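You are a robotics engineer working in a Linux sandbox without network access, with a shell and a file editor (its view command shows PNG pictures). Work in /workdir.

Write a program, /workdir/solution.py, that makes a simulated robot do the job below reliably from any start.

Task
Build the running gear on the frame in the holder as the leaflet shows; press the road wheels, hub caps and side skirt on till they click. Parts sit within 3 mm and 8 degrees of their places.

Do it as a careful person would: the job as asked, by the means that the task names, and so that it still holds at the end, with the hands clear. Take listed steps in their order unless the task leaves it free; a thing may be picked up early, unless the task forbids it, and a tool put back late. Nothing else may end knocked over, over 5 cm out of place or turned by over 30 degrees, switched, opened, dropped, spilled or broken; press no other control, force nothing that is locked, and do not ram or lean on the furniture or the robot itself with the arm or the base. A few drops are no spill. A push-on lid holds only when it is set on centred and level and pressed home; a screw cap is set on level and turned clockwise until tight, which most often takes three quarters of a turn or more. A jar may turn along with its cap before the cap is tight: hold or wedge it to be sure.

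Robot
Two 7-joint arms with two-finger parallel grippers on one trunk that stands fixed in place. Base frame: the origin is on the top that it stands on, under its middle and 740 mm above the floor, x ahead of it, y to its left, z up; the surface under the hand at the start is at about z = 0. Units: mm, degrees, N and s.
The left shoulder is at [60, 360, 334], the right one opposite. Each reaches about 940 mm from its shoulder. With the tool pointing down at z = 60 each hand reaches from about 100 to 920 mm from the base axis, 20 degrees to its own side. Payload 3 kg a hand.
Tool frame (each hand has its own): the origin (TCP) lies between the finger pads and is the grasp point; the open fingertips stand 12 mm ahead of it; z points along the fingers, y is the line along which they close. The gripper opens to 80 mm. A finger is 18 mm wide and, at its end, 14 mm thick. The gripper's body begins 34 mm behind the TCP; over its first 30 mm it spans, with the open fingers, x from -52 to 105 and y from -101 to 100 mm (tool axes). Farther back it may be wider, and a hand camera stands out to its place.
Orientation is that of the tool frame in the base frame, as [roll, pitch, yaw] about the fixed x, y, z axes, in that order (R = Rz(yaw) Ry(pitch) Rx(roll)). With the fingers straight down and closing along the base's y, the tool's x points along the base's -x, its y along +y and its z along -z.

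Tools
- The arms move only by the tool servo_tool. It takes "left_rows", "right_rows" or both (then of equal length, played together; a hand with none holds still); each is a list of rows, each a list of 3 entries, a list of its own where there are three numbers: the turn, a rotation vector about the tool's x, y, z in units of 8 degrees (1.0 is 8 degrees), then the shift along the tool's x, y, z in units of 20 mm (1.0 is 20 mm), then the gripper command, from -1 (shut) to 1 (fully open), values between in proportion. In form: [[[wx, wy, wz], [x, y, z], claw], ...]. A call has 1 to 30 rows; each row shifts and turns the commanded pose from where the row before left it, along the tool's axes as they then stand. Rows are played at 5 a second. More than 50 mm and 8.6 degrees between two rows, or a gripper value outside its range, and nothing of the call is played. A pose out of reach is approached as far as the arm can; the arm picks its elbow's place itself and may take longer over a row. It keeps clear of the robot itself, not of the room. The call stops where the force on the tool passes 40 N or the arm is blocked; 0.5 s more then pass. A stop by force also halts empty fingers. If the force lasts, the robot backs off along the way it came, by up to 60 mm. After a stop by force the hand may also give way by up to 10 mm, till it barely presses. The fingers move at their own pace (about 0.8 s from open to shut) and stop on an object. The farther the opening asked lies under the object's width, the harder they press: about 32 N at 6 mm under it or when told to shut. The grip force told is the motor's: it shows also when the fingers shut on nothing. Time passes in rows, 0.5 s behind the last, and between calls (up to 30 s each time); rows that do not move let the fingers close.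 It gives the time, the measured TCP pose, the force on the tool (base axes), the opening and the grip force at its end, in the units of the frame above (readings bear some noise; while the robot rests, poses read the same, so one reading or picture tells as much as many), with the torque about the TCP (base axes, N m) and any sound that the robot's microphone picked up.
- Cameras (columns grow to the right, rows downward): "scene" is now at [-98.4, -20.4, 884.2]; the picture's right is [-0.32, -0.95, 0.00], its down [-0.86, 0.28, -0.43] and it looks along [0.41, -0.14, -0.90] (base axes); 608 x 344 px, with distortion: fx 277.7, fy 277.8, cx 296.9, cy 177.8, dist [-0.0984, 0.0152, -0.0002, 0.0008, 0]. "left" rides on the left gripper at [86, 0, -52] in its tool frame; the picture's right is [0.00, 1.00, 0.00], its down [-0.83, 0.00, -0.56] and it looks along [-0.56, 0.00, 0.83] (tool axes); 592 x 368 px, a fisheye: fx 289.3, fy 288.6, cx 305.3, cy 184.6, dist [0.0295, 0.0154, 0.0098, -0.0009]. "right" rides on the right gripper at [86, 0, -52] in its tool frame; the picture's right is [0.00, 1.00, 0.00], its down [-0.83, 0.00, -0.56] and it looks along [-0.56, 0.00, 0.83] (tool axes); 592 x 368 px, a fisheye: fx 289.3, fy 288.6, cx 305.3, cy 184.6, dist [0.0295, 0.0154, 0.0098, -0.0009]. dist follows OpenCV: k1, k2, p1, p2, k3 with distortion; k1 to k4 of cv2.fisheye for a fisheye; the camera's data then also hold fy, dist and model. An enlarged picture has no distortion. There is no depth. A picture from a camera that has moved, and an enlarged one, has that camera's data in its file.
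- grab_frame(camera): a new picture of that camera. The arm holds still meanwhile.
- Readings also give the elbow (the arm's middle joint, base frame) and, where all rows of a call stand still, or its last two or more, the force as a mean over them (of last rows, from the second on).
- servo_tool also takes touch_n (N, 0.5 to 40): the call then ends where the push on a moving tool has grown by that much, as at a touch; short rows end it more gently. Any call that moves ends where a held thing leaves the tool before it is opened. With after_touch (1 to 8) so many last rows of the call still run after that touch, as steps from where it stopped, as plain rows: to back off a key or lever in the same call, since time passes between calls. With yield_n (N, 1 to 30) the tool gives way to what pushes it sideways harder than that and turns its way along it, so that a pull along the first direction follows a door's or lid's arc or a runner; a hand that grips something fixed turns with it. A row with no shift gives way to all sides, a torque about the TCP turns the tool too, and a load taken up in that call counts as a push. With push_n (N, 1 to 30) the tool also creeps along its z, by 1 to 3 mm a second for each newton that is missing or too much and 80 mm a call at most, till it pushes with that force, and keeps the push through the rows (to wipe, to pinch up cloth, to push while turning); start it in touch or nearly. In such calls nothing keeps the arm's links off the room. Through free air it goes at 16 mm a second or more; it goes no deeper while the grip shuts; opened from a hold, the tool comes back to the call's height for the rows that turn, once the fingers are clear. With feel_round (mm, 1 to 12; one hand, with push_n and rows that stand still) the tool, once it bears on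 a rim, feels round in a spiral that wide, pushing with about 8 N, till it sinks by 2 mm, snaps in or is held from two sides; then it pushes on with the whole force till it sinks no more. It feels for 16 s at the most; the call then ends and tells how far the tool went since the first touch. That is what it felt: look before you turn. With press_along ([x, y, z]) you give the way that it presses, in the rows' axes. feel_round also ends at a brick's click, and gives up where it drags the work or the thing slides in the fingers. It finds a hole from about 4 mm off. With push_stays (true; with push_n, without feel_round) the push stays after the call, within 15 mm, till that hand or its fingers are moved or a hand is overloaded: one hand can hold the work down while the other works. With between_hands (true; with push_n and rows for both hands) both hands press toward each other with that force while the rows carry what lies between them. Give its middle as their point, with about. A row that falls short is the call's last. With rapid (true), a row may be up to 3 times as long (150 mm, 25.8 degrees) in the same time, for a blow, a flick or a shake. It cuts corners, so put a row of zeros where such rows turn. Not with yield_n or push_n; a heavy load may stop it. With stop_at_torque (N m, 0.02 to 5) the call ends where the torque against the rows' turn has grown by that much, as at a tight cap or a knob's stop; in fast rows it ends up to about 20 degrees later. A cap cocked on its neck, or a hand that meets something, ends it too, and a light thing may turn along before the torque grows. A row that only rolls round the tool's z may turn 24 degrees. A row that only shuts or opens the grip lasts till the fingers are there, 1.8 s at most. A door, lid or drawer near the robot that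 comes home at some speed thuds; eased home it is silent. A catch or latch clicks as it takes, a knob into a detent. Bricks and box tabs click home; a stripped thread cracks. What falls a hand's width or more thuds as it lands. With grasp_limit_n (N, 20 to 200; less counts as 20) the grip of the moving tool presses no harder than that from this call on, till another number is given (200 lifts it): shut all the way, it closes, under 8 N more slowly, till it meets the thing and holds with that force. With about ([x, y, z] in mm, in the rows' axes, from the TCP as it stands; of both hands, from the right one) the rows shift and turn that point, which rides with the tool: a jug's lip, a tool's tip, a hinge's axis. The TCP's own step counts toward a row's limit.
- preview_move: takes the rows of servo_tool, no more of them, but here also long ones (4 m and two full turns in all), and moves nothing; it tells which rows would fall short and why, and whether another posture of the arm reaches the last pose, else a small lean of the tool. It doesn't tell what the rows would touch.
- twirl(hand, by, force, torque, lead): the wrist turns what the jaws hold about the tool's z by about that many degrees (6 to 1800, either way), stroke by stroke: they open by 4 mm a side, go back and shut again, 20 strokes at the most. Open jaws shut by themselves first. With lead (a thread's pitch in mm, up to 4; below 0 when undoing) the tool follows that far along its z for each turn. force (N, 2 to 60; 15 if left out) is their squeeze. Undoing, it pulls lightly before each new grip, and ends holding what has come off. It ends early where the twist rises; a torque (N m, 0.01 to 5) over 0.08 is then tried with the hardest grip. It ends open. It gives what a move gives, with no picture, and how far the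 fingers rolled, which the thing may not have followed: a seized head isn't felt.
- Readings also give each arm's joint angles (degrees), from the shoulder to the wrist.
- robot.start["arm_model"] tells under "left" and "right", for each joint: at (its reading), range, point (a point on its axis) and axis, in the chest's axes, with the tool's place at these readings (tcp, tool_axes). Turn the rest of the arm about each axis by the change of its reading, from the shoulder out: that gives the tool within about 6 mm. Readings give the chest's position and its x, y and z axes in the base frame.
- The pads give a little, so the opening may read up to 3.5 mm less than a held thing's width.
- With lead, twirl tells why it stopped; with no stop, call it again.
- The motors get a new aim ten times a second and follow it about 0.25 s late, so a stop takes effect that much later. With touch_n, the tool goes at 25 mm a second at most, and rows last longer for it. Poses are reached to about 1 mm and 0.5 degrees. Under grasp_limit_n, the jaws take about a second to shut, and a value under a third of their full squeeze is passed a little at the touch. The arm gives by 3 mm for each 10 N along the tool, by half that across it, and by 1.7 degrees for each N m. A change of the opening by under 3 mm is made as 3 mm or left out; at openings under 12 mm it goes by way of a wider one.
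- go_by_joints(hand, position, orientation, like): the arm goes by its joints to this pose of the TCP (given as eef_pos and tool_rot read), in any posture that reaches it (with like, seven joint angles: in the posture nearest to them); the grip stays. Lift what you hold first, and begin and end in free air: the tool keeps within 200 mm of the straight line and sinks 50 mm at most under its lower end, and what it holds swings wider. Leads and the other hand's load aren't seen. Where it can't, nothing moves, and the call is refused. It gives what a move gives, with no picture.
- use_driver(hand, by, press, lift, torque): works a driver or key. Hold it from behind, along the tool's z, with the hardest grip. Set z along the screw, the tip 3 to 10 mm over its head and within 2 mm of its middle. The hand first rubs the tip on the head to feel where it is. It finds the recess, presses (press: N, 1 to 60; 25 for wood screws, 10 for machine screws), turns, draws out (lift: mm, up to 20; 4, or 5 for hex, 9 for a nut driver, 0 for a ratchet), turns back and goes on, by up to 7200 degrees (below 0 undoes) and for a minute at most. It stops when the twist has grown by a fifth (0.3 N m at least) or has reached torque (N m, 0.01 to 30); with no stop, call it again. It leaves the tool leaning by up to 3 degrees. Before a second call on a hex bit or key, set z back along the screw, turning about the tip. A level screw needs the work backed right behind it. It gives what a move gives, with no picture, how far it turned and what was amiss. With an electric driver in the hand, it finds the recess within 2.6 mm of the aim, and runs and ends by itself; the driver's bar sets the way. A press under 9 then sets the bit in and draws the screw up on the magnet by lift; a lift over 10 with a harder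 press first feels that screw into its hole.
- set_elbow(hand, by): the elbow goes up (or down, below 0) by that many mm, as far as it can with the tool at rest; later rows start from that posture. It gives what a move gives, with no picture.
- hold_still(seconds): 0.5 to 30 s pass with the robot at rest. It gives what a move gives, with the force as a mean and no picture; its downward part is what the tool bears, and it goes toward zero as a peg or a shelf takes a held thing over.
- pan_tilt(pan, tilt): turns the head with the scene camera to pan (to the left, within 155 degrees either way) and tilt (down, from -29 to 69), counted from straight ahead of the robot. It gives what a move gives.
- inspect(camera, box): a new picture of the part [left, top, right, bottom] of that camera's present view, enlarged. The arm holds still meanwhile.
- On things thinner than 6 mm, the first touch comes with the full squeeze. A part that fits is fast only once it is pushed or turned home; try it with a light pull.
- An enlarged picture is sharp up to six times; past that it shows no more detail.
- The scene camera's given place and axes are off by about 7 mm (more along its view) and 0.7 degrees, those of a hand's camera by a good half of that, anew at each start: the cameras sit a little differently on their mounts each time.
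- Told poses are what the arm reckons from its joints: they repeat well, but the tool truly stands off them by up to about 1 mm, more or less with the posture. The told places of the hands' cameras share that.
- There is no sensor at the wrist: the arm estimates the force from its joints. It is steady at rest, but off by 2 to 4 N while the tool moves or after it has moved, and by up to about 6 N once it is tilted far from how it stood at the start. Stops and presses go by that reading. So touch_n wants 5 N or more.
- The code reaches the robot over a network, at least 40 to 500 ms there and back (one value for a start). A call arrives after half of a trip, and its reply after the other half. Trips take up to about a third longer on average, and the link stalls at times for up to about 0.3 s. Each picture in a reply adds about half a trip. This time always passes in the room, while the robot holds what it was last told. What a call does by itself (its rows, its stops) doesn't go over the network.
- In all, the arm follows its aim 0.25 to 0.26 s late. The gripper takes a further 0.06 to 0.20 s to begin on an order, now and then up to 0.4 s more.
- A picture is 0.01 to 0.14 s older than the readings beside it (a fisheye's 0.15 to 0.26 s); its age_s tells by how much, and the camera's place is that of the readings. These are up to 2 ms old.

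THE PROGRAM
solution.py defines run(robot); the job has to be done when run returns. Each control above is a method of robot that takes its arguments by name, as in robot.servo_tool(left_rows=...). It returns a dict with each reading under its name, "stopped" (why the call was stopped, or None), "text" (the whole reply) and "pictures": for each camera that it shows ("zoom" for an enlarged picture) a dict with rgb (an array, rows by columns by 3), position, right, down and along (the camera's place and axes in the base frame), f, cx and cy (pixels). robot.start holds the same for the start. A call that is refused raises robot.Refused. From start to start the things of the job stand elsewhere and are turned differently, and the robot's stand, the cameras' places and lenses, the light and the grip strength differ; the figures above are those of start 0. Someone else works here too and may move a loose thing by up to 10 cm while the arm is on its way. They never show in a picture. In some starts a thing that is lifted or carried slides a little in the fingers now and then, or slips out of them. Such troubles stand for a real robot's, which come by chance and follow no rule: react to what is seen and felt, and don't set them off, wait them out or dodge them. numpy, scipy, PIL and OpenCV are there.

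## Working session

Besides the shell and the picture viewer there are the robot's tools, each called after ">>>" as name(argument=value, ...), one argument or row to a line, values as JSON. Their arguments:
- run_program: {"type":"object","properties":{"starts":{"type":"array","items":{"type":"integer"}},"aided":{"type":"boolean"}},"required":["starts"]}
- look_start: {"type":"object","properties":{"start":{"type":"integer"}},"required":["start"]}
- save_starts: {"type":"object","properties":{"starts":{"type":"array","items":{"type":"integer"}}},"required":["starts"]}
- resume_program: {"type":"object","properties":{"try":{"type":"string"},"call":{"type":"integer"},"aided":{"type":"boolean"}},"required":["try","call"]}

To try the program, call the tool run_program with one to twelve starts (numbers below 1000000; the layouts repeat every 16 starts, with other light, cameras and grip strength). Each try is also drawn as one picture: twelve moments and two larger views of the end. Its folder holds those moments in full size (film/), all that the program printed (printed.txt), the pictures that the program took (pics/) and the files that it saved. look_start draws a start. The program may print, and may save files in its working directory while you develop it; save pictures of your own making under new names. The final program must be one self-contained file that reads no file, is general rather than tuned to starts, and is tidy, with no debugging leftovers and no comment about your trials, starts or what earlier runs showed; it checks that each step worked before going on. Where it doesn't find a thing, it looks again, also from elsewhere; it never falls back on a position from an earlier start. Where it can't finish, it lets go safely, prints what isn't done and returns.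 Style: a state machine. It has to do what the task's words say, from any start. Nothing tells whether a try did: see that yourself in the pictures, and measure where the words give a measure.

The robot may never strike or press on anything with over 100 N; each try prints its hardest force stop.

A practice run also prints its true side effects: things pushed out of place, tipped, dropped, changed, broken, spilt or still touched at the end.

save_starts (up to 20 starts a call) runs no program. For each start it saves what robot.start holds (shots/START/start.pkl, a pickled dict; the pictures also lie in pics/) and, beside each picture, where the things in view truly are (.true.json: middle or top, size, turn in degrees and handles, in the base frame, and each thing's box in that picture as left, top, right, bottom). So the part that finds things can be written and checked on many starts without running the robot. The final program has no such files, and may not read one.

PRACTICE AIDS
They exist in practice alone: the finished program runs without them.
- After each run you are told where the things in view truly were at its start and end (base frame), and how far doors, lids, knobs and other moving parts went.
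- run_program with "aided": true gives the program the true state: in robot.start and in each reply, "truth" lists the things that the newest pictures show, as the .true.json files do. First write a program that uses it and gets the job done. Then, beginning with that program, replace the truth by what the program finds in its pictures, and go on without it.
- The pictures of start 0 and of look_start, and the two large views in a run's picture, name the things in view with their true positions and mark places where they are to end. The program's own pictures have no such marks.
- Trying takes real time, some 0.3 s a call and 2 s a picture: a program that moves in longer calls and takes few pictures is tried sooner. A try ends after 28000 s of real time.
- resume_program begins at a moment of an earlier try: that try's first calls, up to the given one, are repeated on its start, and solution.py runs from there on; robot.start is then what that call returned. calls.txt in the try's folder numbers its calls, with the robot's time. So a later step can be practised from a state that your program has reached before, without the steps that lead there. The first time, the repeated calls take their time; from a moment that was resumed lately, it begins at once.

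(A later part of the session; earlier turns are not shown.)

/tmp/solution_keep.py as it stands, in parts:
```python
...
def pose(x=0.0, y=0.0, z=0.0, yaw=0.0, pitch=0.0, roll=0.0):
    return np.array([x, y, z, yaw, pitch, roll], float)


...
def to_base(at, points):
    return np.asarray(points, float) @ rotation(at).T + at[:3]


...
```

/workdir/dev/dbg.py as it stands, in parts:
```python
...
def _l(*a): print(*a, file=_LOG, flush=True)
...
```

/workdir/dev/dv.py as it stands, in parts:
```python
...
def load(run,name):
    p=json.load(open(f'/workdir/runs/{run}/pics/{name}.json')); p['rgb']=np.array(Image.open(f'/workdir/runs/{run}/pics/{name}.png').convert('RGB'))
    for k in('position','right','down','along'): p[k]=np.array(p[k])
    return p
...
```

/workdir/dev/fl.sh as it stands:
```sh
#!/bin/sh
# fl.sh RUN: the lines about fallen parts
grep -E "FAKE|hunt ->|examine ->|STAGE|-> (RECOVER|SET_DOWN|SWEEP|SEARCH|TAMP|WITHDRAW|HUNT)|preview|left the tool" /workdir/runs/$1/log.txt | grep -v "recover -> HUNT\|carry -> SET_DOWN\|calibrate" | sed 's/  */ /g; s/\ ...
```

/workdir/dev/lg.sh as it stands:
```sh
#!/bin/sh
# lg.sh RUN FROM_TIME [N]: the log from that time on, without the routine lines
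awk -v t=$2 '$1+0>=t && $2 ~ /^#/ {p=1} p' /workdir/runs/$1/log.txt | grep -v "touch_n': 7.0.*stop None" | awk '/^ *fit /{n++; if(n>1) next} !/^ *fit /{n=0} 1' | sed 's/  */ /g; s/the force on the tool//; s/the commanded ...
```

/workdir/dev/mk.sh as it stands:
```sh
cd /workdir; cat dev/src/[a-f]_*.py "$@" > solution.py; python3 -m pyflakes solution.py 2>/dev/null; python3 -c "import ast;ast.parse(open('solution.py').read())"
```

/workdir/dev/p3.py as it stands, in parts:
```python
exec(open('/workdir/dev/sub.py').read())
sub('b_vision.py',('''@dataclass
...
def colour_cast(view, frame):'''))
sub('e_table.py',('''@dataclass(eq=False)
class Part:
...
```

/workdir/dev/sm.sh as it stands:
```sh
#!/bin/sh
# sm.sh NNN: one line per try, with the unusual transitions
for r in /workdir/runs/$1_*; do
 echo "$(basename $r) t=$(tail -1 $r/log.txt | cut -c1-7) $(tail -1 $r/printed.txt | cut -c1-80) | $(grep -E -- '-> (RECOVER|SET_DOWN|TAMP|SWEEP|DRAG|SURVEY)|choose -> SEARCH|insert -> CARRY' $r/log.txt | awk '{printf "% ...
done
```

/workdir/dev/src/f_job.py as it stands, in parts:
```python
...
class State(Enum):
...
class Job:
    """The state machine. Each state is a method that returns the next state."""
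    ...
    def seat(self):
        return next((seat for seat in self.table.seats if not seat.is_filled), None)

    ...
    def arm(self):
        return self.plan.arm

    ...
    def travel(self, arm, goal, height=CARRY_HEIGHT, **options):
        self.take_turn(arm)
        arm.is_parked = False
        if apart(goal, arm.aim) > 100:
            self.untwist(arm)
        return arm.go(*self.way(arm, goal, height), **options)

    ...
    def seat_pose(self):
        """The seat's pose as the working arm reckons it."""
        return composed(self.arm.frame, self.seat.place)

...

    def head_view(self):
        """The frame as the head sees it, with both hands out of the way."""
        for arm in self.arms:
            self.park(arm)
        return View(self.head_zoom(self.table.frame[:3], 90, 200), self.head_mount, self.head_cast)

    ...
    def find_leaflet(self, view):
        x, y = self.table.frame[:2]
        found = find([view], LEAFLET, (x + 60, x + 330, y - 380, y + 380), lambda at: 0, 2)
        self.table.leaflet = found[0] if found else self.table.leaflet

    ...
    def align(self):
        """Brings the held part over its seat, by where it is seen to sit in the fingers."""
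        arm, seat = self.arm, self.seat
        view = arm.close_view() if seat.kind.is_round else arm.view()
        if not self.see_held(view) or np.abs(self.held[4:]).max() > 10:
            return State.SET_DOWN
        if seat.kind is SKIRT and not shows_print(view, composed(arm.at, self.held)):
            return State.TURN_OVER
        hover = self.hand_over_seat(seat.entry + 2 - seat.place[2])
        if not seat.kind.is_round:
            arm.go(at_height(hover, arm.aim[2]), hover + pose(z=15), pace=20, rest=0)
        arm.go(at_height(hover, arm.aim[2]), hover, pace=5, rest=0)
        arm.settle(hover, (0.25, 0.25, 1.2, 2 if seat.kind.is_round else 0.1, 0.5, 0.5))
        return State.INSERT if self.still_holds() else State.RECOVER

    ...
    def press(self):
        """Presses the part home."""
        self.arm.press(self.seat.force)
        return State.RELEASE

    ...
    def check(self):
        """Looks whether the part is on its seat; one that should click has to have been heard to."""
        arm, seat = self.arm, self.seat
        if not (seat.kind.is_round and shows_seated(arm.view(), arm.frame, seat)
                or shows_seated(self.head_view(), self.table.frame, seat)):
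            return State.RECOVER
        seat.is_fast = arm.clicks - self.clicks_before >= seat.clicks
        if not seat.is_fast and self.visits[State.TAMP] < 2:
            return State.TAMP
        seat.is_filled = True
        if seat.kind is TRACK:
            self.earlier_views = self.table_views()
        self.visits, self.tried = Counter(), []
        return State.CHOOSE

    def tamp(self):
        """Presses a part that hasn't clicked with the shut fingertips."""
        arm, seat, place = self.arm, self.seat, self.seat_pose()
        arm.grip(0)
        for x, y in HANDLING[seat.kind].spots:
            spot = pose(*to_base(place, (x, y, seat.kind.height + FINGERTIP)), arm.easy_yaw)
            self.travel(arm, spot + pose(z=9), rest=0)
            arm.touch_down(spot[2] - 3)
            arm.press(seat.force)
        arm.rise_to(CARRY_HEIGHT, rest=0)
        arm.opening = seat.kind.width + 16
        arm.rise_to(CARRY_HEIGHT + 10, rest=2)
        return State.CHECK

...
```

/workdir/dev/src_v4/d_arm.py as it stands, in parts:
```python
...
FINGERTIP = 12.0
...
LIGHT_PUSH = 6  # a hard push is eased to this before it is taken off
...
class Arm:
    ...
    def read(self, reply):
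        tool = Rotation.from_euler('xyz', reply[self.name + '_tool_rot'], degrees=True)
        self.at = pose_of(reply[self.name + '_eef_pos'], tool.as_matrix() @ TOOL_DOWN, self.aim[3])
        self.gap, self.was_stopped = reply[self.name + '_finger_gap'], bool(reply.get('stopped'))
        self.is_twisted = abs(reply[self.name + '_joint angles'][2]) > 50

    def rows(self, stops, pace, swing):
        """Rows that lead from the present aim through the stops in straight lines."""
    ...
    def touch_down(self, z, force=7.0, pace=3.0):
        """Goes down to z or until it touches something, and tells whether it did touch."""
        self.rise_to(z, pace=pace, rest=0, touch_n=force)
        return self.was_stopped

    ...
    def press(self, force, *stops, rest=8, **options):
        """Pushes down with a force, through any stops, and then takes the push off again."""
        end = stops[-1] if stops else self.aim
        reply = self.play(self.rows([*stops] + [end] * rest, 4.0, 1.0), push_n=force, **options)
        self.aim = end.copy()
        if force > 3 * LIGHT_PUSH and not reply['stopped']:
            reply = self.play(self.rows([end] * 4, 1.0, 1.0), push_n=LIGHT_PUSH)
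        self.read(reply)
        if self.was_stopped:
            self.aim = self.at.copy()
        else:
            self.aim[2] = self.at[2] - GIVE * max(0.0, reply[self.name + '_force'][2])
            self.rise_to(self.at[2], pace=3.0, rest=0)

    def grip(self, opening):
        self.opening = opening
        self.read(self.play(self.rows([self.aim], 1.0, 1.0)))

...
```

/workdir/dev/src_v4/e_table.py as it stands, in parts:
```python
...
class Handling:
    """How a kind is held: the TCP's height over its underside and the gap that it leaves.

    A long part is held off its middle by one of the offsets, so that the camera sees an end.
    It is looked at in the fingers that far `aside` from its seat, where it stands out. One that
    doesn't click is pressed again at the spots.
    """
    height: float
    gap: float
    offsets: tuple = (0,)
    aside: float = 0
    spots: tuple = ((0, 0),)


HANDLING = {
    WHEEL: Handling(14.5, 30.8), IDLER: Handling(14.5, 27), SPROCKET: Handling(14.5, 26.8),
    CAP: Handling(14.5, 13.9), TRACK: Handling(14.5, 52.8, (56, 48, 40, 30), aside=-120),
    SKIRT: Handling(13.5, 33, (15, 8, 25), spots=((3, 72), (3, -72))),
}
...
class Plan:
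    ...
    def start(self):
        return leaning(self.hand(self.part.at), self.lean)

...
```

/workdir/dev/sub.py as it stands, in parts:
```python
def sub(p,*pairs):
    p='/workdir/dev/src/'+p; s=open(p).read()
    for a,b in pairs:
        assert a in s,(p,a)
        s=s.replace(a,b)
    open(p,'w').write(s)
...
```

>>> resume_program(
  try="041_start1613",
  call=383,
  aided=true,
)

```text
start 1613: the program ran to its end; ended at 607 s after 23 calls; force stops 0; side effects: gear skirt is still touched; picture: runs/046_start1613/film.png
truly, at the start (base frame, mm): smooth idler middle [538.0, 411.0, 14.0], turned -97.0 degrees; toothed sprocket middle [335.0, -321.0, 14.0], turned -91.0 degrees; moulded track middle [202.0, -10.0, 10.0], turned 112.0 degrees; big road wheel middle [411.0, 353.0, 14.0], turned -97.0 degrees; big road wheel middle [490.0, 344.0, 14.0], turned -97.0 degrees; big road wheel middle [570.0, 335.0, 14.0], turned -97.0 degrees; big road wheel middle [216.0, -247.0, 14.0], turned -91.0 degrees; big road wheel middle [296.0, -248.0, 14.0], turned -91.0 degrees; big road wheel middle [376.0, -249.0, 14.0], turned -91.0 degrees; hub cap middle [459.0, 420.0, 11.0], turned -97.0 degrees; hub cap middle [255.0, -319.0, 11.0], turned -91.0 degrees; side skirt middle [487.0, 88.0, 6.0], turned 96.0 degrees; leaflet middle [648.0, 40.0, 133.0], turned -90.0 degrees; blue kitting tray middle [494.0, 380.0, 7.0], turned -97.0 degrees; track side frame middle [380.0, 40.0, 25.0], turned -90.0 degrees; red tape gun middle [158.0, 754.0, 29.0], turned 10.0 degrees
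truly, at the end (base frame, mm): smooth idler middle [381.0, 179.0, 23.0], turned -97.0 degrees; toothed sprocket middle [382.0, -99.0, 23.0], turned -96.0 degrees; moulded track middle [374.0, 41.0, 23.0], turned -90.0 degrees; big road wheel middle [369.0, 100.0, 23.0], turned -107.0 degrees; big road wheel middle [369.0, 140.0, 23.0], turned -93.0 degrees; big road wheel middle [369.0, 20.0, 23.0], turned -106.0 degrees; big road wheel middle [369.0, -60.0, 23.0], turned -92.0 degrees; big road wheel middle [369.0, -20.0, 23.0], turned -91.0 degrees; big road wheel middle [369.0, 60.0, 23.0], turned -91.0 degrees; hub cap middle [382.0, 179.0, 37.0], turned -74.0 degrees; side skirt middle [400.0, 40.0, 38.0], turned -90.0 degrees; track side frame middle [380.0, 40.0, 25.0], turned -90.0 degrees; leaflet middle [648.0, 40.0, 133.0], turned -90.0 degrees; blue kitting tray middle [296.0, -284.0, 7.0], turned -91.0 degrees; blue kitting tray middle [494.0, 380.0, 7.0], turned -97.0 degrees
ease 578.3 [404.6 111.4  55.2] F [ 1.3 -1.2  5.8] None None
up 580.0 [404.  111.3  76.2] F [ 0.9  0.1 -1.8] None None
over 581.8 [401.2  39.3  76.4] F [ 1.2  0.9 -0.5] None None
    [401.0, 41.0, 39.0] [34.0, 43.0]
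touch 584.3 [401.3  38.9  55.3] F [-0.1  1.1  1.5] None stopped in row 9 (right hand): the force on the tool changed by as much as was asked; the commanded pose now lies on the row's line, as far along as the tool got
    [401.0, 41.0, 39.0] [34.0, 43.0]
press 10 586.1 [401.4  38.9  55.1] F [-2.5 -1.9 11.2] None None
press 14 587.9 [401.4  38.9  55.1] F [-3.4 -2.7 13.9] None None
press 18 589.7 [401.4  38.9  55. ] F [-4.8 -4.4 19.2] None None
press 22 591.5 [401.4  38.9  55. ] F [-5.3 -5.1 21.7] None None
press 25 593.2 [401.4  38.9  54.9] F [-6.2 -6.1 24.4] None None
press 30 595.0 [401.   38.7  54.1] F [-8.  -9.9 28.4] snap None
    [401.0, 40.0, 38.0] [33.0, 42.0]
press+yield 597.2 [400.9  38.6  54.1] F [-1.5  1.4 26.6] None None
    [401.0, 40.0, 38.0] [33.0, 42.0]
[4 0 0] 598.7 [401.   38.6  54.1] F [-8.3  0.4 26.2] None None
[-8  0  0] 600.9 [400.9  38.6  54.1] F [ 8.7  3.1 23.7] None None
[4 0 0] 602.2 [400.9  38.6  54.1] F [-1.7  1.4 26.4] None None
    [400.0, 40.0, 38.0] [33.0, 42.0]
[0 4 0] 603.7 [400.9  38.7  54.1] F [-3.  -9.1 27.3] None None
[ 0 -8  0] 605.9 [400.9  38.2  54.3] F [ 1.2 11.6 23.4] None None
[0 4 0] 607.2 [400.9  38.3  54.2] F [-1.2 -1.3 27.6] None None
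    [400.0, 40.0, 38.0] [33.0, 42.0]
```

```bash
cd /workdir/dev; cat > /tmp/e1.py <<'E'
exec(open('/workdir/dev/sub.py').read())
sub('d_arm.py',("self.rows([end] * 4, 1.0, 1.0), push_n=LIGHT_PUSH)","self.rows([end] * 4, 1.0, 1.0), push_n=LIGHT_PUSH, **options)"))
sub('e_table.py',
("""    It is looked at in the fingers that far `aside` from its seat, where it stands out. One that
    doesn't click is pressed again at the spots.
""","""    It is looked at in the fingers that far `aside` from its seat, where it stands out.
"""),
("    spots: tuple = ((0, 0),)\n",""),
("(15, 8, 25), spots=((3, 72), (3, -72))),","(15, 8, 25)),"))
sub('f_job.py',
("lambda at: 0, 2)","lambda at: 0, 12)"),
('''    def head_view(self):''','''    def has_clicked(self):
        return self.arm.clicks - self.clicks_before >= self.seat.clicks

    def push_home(self):
        """Presses with the seat's force and, where that brings no click, harder and free of side load."""
        self.arm.press(self.seat.force)
        if not self.has_clicked():
            self.arm.press(1.2 * self.seat.force, rest=12, yield_n=2)

    def head_view(self):'''),
('''        self.arm.press(self.seat.force)
        return State.RELEASE''','''        self.push_home()
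        return State.RELEASE'''),
("seat.is_fast = arm.clicks - self.clicks_before >= seat.clicks","seat.is_fast = self.has_clicked()"),
('''        arm, seat, place = self.arm, self.seat, self.seat_pose()
        arm.grip(0)
        for x, y in HANDLING[seat.kind].spots:
            spot = pose(*to_base(place, (x, y, seat.kind.height + FINGERTIP)), arm.easy_yaw)
            self.travel(arm, spot + pose(z=9), rest=0)
            arm.touch_down(spot[2] - 3)
            arm.press(seat.force)
''','''        arm, seat = self.arm, self.seat
        spot = pose(*self.seat_pose()[:3], arm.easy_yaw) + pose(z=seat.kind.height + FINGERTIP)
        arm.grip(0)
        self.travel(arm, spot + pose(z=9), rest=0)
        arm.touch_down(spot[2] - 3)
        self.push_home()
'''))
E
python3 /tmp/e1.py; cat > weak.py <<'E'


# ---- development: the first press is too weak (odd seats: retry while held; even seats: no retry, so TAMP)
_push = Job.push_home
def _weak(self):
    k = self.table.seats.index(self.seat)
    if self.held is not None and self.seat.clicks:
        self.arm.press(2)
        if (k + int(self.robot.start['left_eef_pos'][0])) % 2 == 0: return
    if not self.has_clicked():
        self.arm.press(1.2 * self.seat.force, rest=12, yield_n=2)
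    else: _l('      WEAK clicked early')
Job.push_home = _weak
E
cd ..; sh dev/mk.sh dev/dbg.py dev/weak.py; grep -n "lies_on_seat" -A8 dev/src/f_job.py | sed -n 12,24p
```

```text
345-            self.table.loose.remove(placed)
346-            return State.TAMP
347-        if self.plan and not self.fresh:
348-            self.untwist(self.arm)
349-        for plan in plans_for(self.table, self.arms, self.seat, self.cost):
350-            arm, look = plan.arm, self.look_pose(plan)
351-            self.take_turn(arm)
```

>>> run_program(
  starts=[1613,1607,3200,3211],
)

```text
start 1613: the program ran to its end; ended at 664 s after 440 calls; force stops 0; side effects: none; picture: runs/047_start1613/film.png
truly, at the start (base frame, mm): smooth idler middle [538.0, 411.0, 14.0], turned -97.0 degrees; toothed sprocket middle [335.0, -321.0, 14.0], turned -91.0 degrees; moulded track middle [202.0, -10.0, 10.0], turned 112.0 degrees; big road wheel middle [411.0, 353.0, 14.0], turned -97.0 degrees; big road wheel middle [490.0, 344.0, 14.0], turned -97.0 degrees; big road wheel middle [570.0, 335.0, 14.0], turned -97.0 degrees; big road wheel middle [216.0, -247.0, 14.0], turned -91.0 degrees; big road wheel middle [296.0, -248.0, 14.0], turned -91.0 degrees; big road wheel middle [376.0, -249.0, 14.0], turned -91.0 degrees; hub cap middle [459.0, 420.0, 11.0], turned -97.0 degrees; hub cap middle [255.0, -319.0, 11.0], turned -91.0 degrees; side skirt middle [487.0, 88.0, 6.0], turned 96.0 degrees; leaflet middle [648.0, 40.0, 133.0], turned -90.0 degrees; blue kitting tray middle [494.0, 380.0, 7.0], turned -97.0 degrees; track side frame middle [380.0, 40.0, 25.0], turned -90.0 degrees; red tape gun middle [158.0, 754.0, 29.0], turned 10.0 degrees
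truly, at the end (base frame, mm): smooth idler middle [381.0, 179.0, 23.0], turned -97.0 degrees; toothed sprocket middle [381.0, -99.0, 23.0], turned -95.0 degrees; moulded track middle [374.0, 39.0, 23.0], turned -90.0 degrees; big road wheel middle [369.0, 100.0, 23.0], turned -97.0 degrees; big road wheel middle [369.0, 140.0, 23.0], turned -84.0 degrees; big road wheel middle [369.0, 20.0, 23.0], turned -157.0 degrees; big road wheel middle [369.0, -60.0, 23.0], turned -91.0 degrees; big road wheel middle [369.0, -20.0, 23.0], turned -121.0 degrees; big road wheel middle [369.0, 60.0, 23.0], turned -91.0 degrees; hub cap middle [381.0, 179.0, 37.0], turned -104.0 degrees; hub cap middle [381.0, -99.0, 37.0], turned -62.0 degrees; side skirt middle [400.0, 40.0, 38.0], turned -90.0 degrees
The running gear is complete.

start 1607: the program ran to its end; ended at 549 s after 391 calls; force stops 0; side effects: none; picture: runs/047_start1607/film.png
truly, at the start (base frame, mm): smooth idler middle [537.0, 396.0, 14.0], turned -99.0 degrees; toothed sprocket middle [336.0, -332.0, 14.0], turned -98.0 degrees; moulded track middle [238.0, -9.0, 11.0], turned 104.0 degrees; big road wheel middle [408.0, 344.0, 14.0], turned -99.0 degrees; big road wheel middle [487.0, 331.0, 14.0], turned -99.0 degrees; big road wheel middle [566.0, 319.0, 14.0], turned -99.0 degrees; big road wheel middle [226.0, -245.0, 14.0], turned -98.0 degrees; big road wheel middle [305.0, -255.0, 14.0], turned -98.0 degrees; big road wheel middle [385.0, -266.0, 14.0], turned -98.0 degrees; hub cap middle [458.0, 409.0, 11.0], turned -99.0 degrees; side skirt middle [484.0, 39.0, 6.0], turned -83.0 degrees; leaflet middle [639.0, -16.0, 133.0], turned -90.0 degrees; blue kitting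 tray middle [492.0, 367.0, 7.0], turned -99.0 degrees; track side frame middle [380.0, 40.0, 25.0], turned -90.0 degrees; red tape gun middle [158.0, 754.0, 29.0], turned 10.0 degrees
truly, at the end (base frame, mm): smooth idler middle [381.0, 179.0, 23.0], turned -99.0 degrees; toothed sprocket middle [380.0, -99.0, 23.0], turned -96.0 degrees; moulded track middle [374.0, 39.0, 23.0], turned -90.0 degrees; big road wheel middle [369.0, 60.0, 23.0], turned -103.0 degrees; big road wheel middle [369.0, 100.0, 23.0], turned -99.0 degrees; big road wheel middle [369.0, 140.0, 23.0], turned -87.0 degrees; big road wheel middle [369.0, -60.0, 23.0], turned -98.0 degrees; big road wheel middle [369.0, -20.0, 23.0], turned -100.0 degrees; big road wheel middle [369.0, 20.0, 23.0], turned -99.0 degrees; hub cap middle [381.0, 179.0, 37.0], turned -104.0 degrees; hub cap middle [381.0, -99.0, 37.0], turned -69.0 degrees; side skirt middle [400.0, 40.0, 38.0], turned -90.0 degrees
The running gear is complete.

start 3200: the program ran to its end; ended at 732 s after 400 calls; force stops 0; side effects: none; picture: runs/047_start3200/film.png
truly, at the start (base frame, mm): smooth idler middle [336.0, 248.0, 14.0], turned -92.0 degrees; toothed sprocket middle [428.0, -461.0, 14.0], turned -76.0 degrees; moulded track middle [244.0, -63.0, 11.0], turned 88.0 degrees; big road wheel middle [213.0, 180.0, 14.0], turned -92.0 degrees; big road wheel middle [293.0, 177.0, 14.0], turned -92.0 degrees; big road wheel middle [373.0, 175.0, 14.0], turned -92.0 degrees; big road wheel middle [294.0, -419.0, 14.0], turned -76.0 degrees; big road wheel middle [372.0, -401.0, 14.0], turned -76.0 degrees; big road wheel middle [450.0, -382.0, 14.0], turned -76.0 degrees;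 hub cap middle [256.0, 251.0, 11.0], turned -92.0 degrees; hub cap middle [350.0, -480.0, 11.0], turned -76.0 degrees; side skirt middle [487.0, -78.0, 6.0], turned -83.0 degrees; leaflet middle [643.0, -85.0, 133.0], turned -89.0 degrees; track side frame middle [380.0, -110.0, 25.0], turned -90.0 degrees; blue kitting tray middle [380.0, -435.0, 7.0], turned -76.0 degrees; blue kitting tray middle [294.0, 213.0, 7.0], turned -92.0 degrees
truly, at the end (base frame, mm): smooth idler middle [380.0, 28.0, 23.0], turned -92.0 degrees; toothed sprocket middle [380.0, -250.0, 23.0], turned -78.0 degrees; moulded track middle [374.0, -110.0, 23.0], turned -90.0 degrees; big road wheel middle [368.0, -171.0, 23.0], turned -92.0 degrees; big road wheel middle [368.0, -51.0, 23.0], turned -93.0 degrees; big road wheel middle [368.0, -91.0, 23.0], turned -92.0 degrees; big road wheel middle [368.0, -211.0, 23.0], turned -137.0 degrees; big road wheel middle [368.0, -11.0, 23.0], turned -60.0 degrees; big road wheel middle [368.0, -131.0, 23.0], turned -76.0 degrees; hub cap middle [380.0, -250.0, 37.0], turned -92.0 degrees; hub cap middle [381.0, 28.0, 37.0], turned -76.0 degrees; side skirt middle [399.0, -111.0, 38.0], turned -90.0 degrees; blue kitting tray middle [380.0, -435.0, 7.0], turned -76.0 degrees
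The running gear is complete.

start 3211: the program ran to its end; ended at 558 s after 375 calls; force stops 0; side effects: none; picture: runs/047_start3211/film.png
truly, at the start (base frame, mm): smooth idler middle [395.0, 376.0, 14.0], turned -85.0 degrees; toothed sprocket middle [443.0, -406.0, 14.0], turned -101.0 degrees; moulded track middle [191.0, 50.0, 10.0], turned -88.0 degrees; big road wheel middle [281.0, 294.0, 14.0], turned -85.0 degrees; big road wheel middle [361.0, 301.0, 14.0], turned -85.0 degrees; big road wheel middle [441.0, 307.0, 14.0], turned -85.0 degrees; big road wheel middle [340.0, -312.0, 14.0], turned -101.0 degrees; big road wheel middle [418.0, -327.0, 14.0], turned -101.0 degrees; big road wheel middle [497.0, -343.0, 14.0], turned -101.0 degrees; hub cap middle [315.0, 369.0, 11.0], turned -85.0 degrees; hub cap middle [365.0, -390.0, 11.0], turned -101.0 degrees; side skirt middle [488.0, -75.0, 6.0], turned -93.0 degrees; leaflet middle [639.0, 7.0, 133.0], turned -92.0 degrees; blue kitting tray middle [358.0, 336.0, 7.0], turned -85.0 degrees; track side frame middle [380.0, -10.0, 25.0], turned -90.0 degrees
truly, at the end (base frame, mm): smooth idler middle [381.0, 129.0, 23.0], turned -85.0 degrees; toothed sprocket middle [381.0, -149.0, 23.0], turned -126.0 degrees; moulded track middle [374.0, -9.0, 23.0], turned -90.0 degrees; big road wheel middle [369.0, -111.0, 23.0], turned -99.0 degrees; big road wheel middle [369.0, 9.0, 23.0], turned -85.0 degrees; big road wheel middle [369.0, 49.0, 23.0], turned -84.0 degrees; big road wheel middle [369.0, -71.0, 23.0], turned -102.0 degrees; big road wheel middle [369.0, 89.0, 23.0], turned -86.0 degrees; big road wheel middle [369.0, -31.0, 23.0], turned -103.0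 degrees; hub cap middle [381.0, -150.0, 37.0], turned -77.0 degrees; hub cap middle [381.0, 128.0, 37.0], turned -102.0 degrees; side skirt middle [400.0, -11.0, 38.0], turned -90.0 degrees; blue kitting tray middle [411.0, -363.0, 7.0], turned -101.0 degrees
The running gear is complete.
```

```bash
cd /workdir; sh dev/sm.sh 047; grep -h -A1 "yield_n': 2" runs/047_start1613/log.txt | grep -v '^--' | sed 's/  */ /g' | cut -c1-150 | head -30; grep -c WEAK runs/047_*/log.txt
```

```text
047_start1607 t= 548.8  The running gear is complete. | 137:check>TAMP 220:check>TAMP 300:check>TAMP 423:check>TAMP 483:choose>DRAG 530:check>TAMP  feel=1 tw=1 lim=0 prev=0
047_start1613 t= 663.3  The running gear is complete. | 134:check>TAMP 206:carry>SET_DOWN 269:check>TAMP 342:check>TAMP 465:check>TAMP 525:choose>DRAG 553:carry>RECOVER 645:check>TAMP  feel=2 tw=1 lim=0 prev=0
047_start3200 t= 730.8  The running gear is complete. | 125:check>TAMP 227:check>TAMP 327:check>TAMP 367:carry>SET_DOWN 537:check>TAMP 663:choose>DRAG  feel=2 tw=0 lim=0 prev=0
047_start3211 t= 557.8  The running gear is complete. | 103:check>TAMP 183:check>TAMP 264:check>TAMP 323:grasp>RECOVER 423:check>TAMP 509:choose>DRAG  feel=2 tw=9 lim=0 prev=0
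 #50 {'push_n': 30.0, 'yield_n': 2} pos [368.4 58.9 27.7] F [ 2.4 -2.4 29.4] gap 31.3 heard snap stop None
 #51 {'push_n': 6, 'yield_n': 2} pos [368.1 58.6 27.7] F [3.9 0. 7.4] gap 31.3 heard None stop None
 101.5 #47-52 press -> RELEASE at [368.1 58.6 27.7 90.2 -1.3 -0. ] gap 31.3 tw 0 part-seat [-0.1 0.5 -3.2]
 #81 {'push_n': 30.0, 'yield_n': 2} pos [369.2 100. 43. ] F [-1.6 0.6 31.7] gap 0.0 heard snap stop None
 #82 {'push_n': 6, 'yield_n': 2} pos [368.7 100.3 43.3] F [ 0.3 -0.9 7.4] gap 0.0 heard None stop None
 146.2 #77-85 tamp -> CHECK at [367.5 101.6 84.4 -90. 0.1 0. ] gap 48.2 tw 0
 #108 {'push_n': 30.0, 'yield_n': 2} pos [368.3 141.1 27.6] F [-1.3 1. 30.4] gap 30.6 heard snap stop None
 #109 {'push_n': 6, 'yield_n': 2} pos [368.2 141.1 27.6] F [ 2.3 -0.6 6.8] gap 30.6 heard None stop None
 182.7 #105-110 press -> RELEASE at [368.2 141.1 27.6 -73.3 -1.3 -0.3] gap 30.6 tw 0 part-seat [-0.3 -0.2 -2.4]
 #170 {'push_n': 30.0, 'yield_n': 2} pos [368.5 20.6 43. ] F [-3.2 0.9 31.8] gap 0.0 heard snap stop None
 #171 {'push_n': 6, 'yield_n': 2} pos [367.8 21.5 43.2] F [-1.5 -1.4 8.4] gap 0.0 heard None stop None
 281.1 #166-174 tamp -> CHECK at [366.1 22.5 85. -90.2 0.4 0.2] gap 48.2 tw 0
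 #197 {'push_n': 30.0, 'yield_n': 2} pos [368.6 -20.4 27.8] F [-1.5 2.8 29.8] gap 31.3 heard snap stop None
 #198 {'push_n': 6, 'yield_n': 2} pos [368.3 -19.9 27.8] F [-1.1 2. 9.6] gap 31.3 heard None stop None
 314.0 #194-199 press -> RELEASE at [368.4 -19.8 27.7 -90.3 -0.5 -0.1] gap 31.3 tw 0 part-seat [-0.2 -0.3 -4.1]
 #227 {'push_n': 30.0, 'yield_n': 2} pos [368.2 -58. 43. ] F [-0.1 0.6 30.8] gap 0.0 heard snap stop None
 #228 {'push_n': 6, 'yield_n': 2} pos [367.8 -57.4 43.2] F [ 1.1 -2.8 6.5] gap 0.0 heard None stop None
 354.4 #223-231 tamp -> CHECK at [367.3 -55.5 84.4 -89.9 0. -0.4] gap 47.9 tw 0
 #328 {'push_n': 19.2, 'yield_n': 2} pos [379.5 -98.1 54.2] F [-0.7 -0.4 19.7] gap 0.0 heard snap stop None
 #329 {'push_n': 6, 'yield_n': 2} pos [379.3 -97.9 54.4] F [-1.1 0.7 10. ] gap 0.0 heard None stop None
 477.8 #324-332 tamp -> CHECK at [378.5 -96.9 84.7 -90.1 -0.1 -1. ] gap 31.0 tw 0
 #432 {'push_n': 30.0, 'yield_n': 2} pos [401.5 40.2 54.1] F [-0.6 1.5 28.5] gap 0.0 heard snap stop None
 #433 {'push_n': 6, 'yield_n': 2} pos [400.9 39.1 54.3] F [-0.1 2.4 8.7] gap 0.0 heard None stop None
 659.1 #428-436 tamp -> CHECK at [399.3 38.6 84.1 90.2 0.7 0.3] gap 50.4 tw 0
runs/047_start1607/log.txt:3
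runs/047_start1613/log.txt:4
runs/047_start3200/log.txt:3
runs/047_start3211/log.txt:3
```

```bash
cd /workdir; sh dev/lg.sh 047_start3211 316 9; echo; sh dev/fl.sh 047_start1613 170 | head -12; echo;  sh dev/fl.sh 047_start3200 170 | sed -n 4,14p; sh dev/mk.sh dev/dbg.py; cp -r dev/src dev/src_v5
```

```text
 317.6 #196-199 release -> CHECK at [ 367.4 -112. 84.9 74.1 -0.9 0.4] gap 39.8 tw 0
 fit road wheel guess [ 369. -111. 15. 0.1 0. 0. ] -> [368.56, -111.19, 15.67, 0.05, 0.0, 0.0] sup 1.00 inview 1.00
 317.6 #199-200 check -> CHOOSE at [ 367.4 -112. 84.9 74.1 -0.9 0.4] gap 39.8 tw 0
 317.6 #200-201 choose -> APPROACH sprocket SEAT right part [ 443.1 -406.5 6.1 -20.7] start [ 443.1 -406.5 20.6 84.3 0. 0. ] open 44 room 23.7 end [ 381. -149.2 29.5 90. 0. 0. ] tilt 0>0
 321.2 #201-203 approach -> CHOOSE spro[ 443.2 -407.2 6.1] hub [ 364.8 -391. 5.9]
 321.2 #203-204 choose -> GRASP sprocket SEAT right part [ 443.2 -407.2 6.1 -20.8] start [ 443.2 -407.2 20.6 84.2 0. 0. ] open 44 room 24.1 end [ 381. -149.2 29.5 90. 0. 0. ] tilt 0>0
 323.1 #204-205 grasp -> RECOVER at [ 443.6 -407.8 53.4 84.1 0.3 1.1] gap 43.9 tw 0
 325.8 #205-208 recover -> CHOOSE spro[ 443.3 -407.2 6. ] hub [ 364.8 -391.2 5.9]
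 325.8 #208-209 choose -> GRASP sprocket SEAT right part [ 443.3 -407.2 6. -20.7] start [ 443.3 -407.2 20.5 114.3 0. 0. ] open 44 room 12.3 end [ 381. -149.2 29.5 90. 0. 0. ] tilt 0>0

 134 #76-77 check -> TAMP at [368 100 86 -90 0 -0.1] gap 40 tw 0
 216 #128-134 set_down -> HUNT at [565 334 74 -59 -0 -0 ] gap 40 tw 0
 222 #134-139 hunt -> EXAMINE [544 321 6 0 ] [396 124 13 0 ] [346 120 13 0 ] [569 335 6 0 ]
 234 #139-145 examine -> CHOOSE road wheel [566 333 5 0 0 0 ] tilt 0
 269 #165-166 check -> TAMP at [368 20 84 -90 -0 0 ] gap 40 tw 0
 342 #222-223 check -> TAMP at [369 -58 84 -106 -0 -0.2] gap 40 tw 0
 465 #323-324 check -> TAMP at [380 -98 85 -90 2 -0.2] gap 23 tw 0
 539 #375-376 choose -> APPROACH side skirt STAGE left part [472 88 2 180 ] start [472 88 15 -90 0 0 ] open 40 room 7 end [250 100 15 -115 0 0 ] tilt 0>0
 544 #378-379 choose -> GRASP side skirt STAGE left part [472 88 2 180.1] start [472 88 15 -89 0 0 ] open 40 room 7 end [250 100 15 -115 0 0 ] tilt 0>0
 #384 {} pos [250 100 81.9] F [-1 0 0 ] gap 0 heard None stop stopped in row 11 (left hand): the held thing left the tool; the commanded pose is now the measured one
 553 #383-384 carry -> RECOVER at [250 100 81 -114 0 -0.1] gap 0 tw 1
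 562 #386-391 hunt -> EXAMINE [247 99 2 -24] [259 126 2 -24] [271 153 2 -24] [472 88 2 180.1]

 342 #176-177 choose -> APPROACH road wheel 6 STAGE right part [295 -420 6 0 ] start [298 -423 22 135 -20 0 ] open 48 room 6 end [355 -439 22 90 -20 0 ] tilt 0>0
 349 #179-180 choose -> GRASP road wheel 6 STAGE right part [295 -420 6 0 ] start [298 -423 22 135 -20 0 ] open 48 room 5 end [355 -439 22 90 -20 0 ] tilt 0>0
 537 #287-288 check -> TAMP at [381 29 85 90 2 0.2] gap 22 tw 0
 730 #399-400 inspect -> WITHDRAW at [399 -380 449 90 -0 0 ] gap 42 tw 0
```

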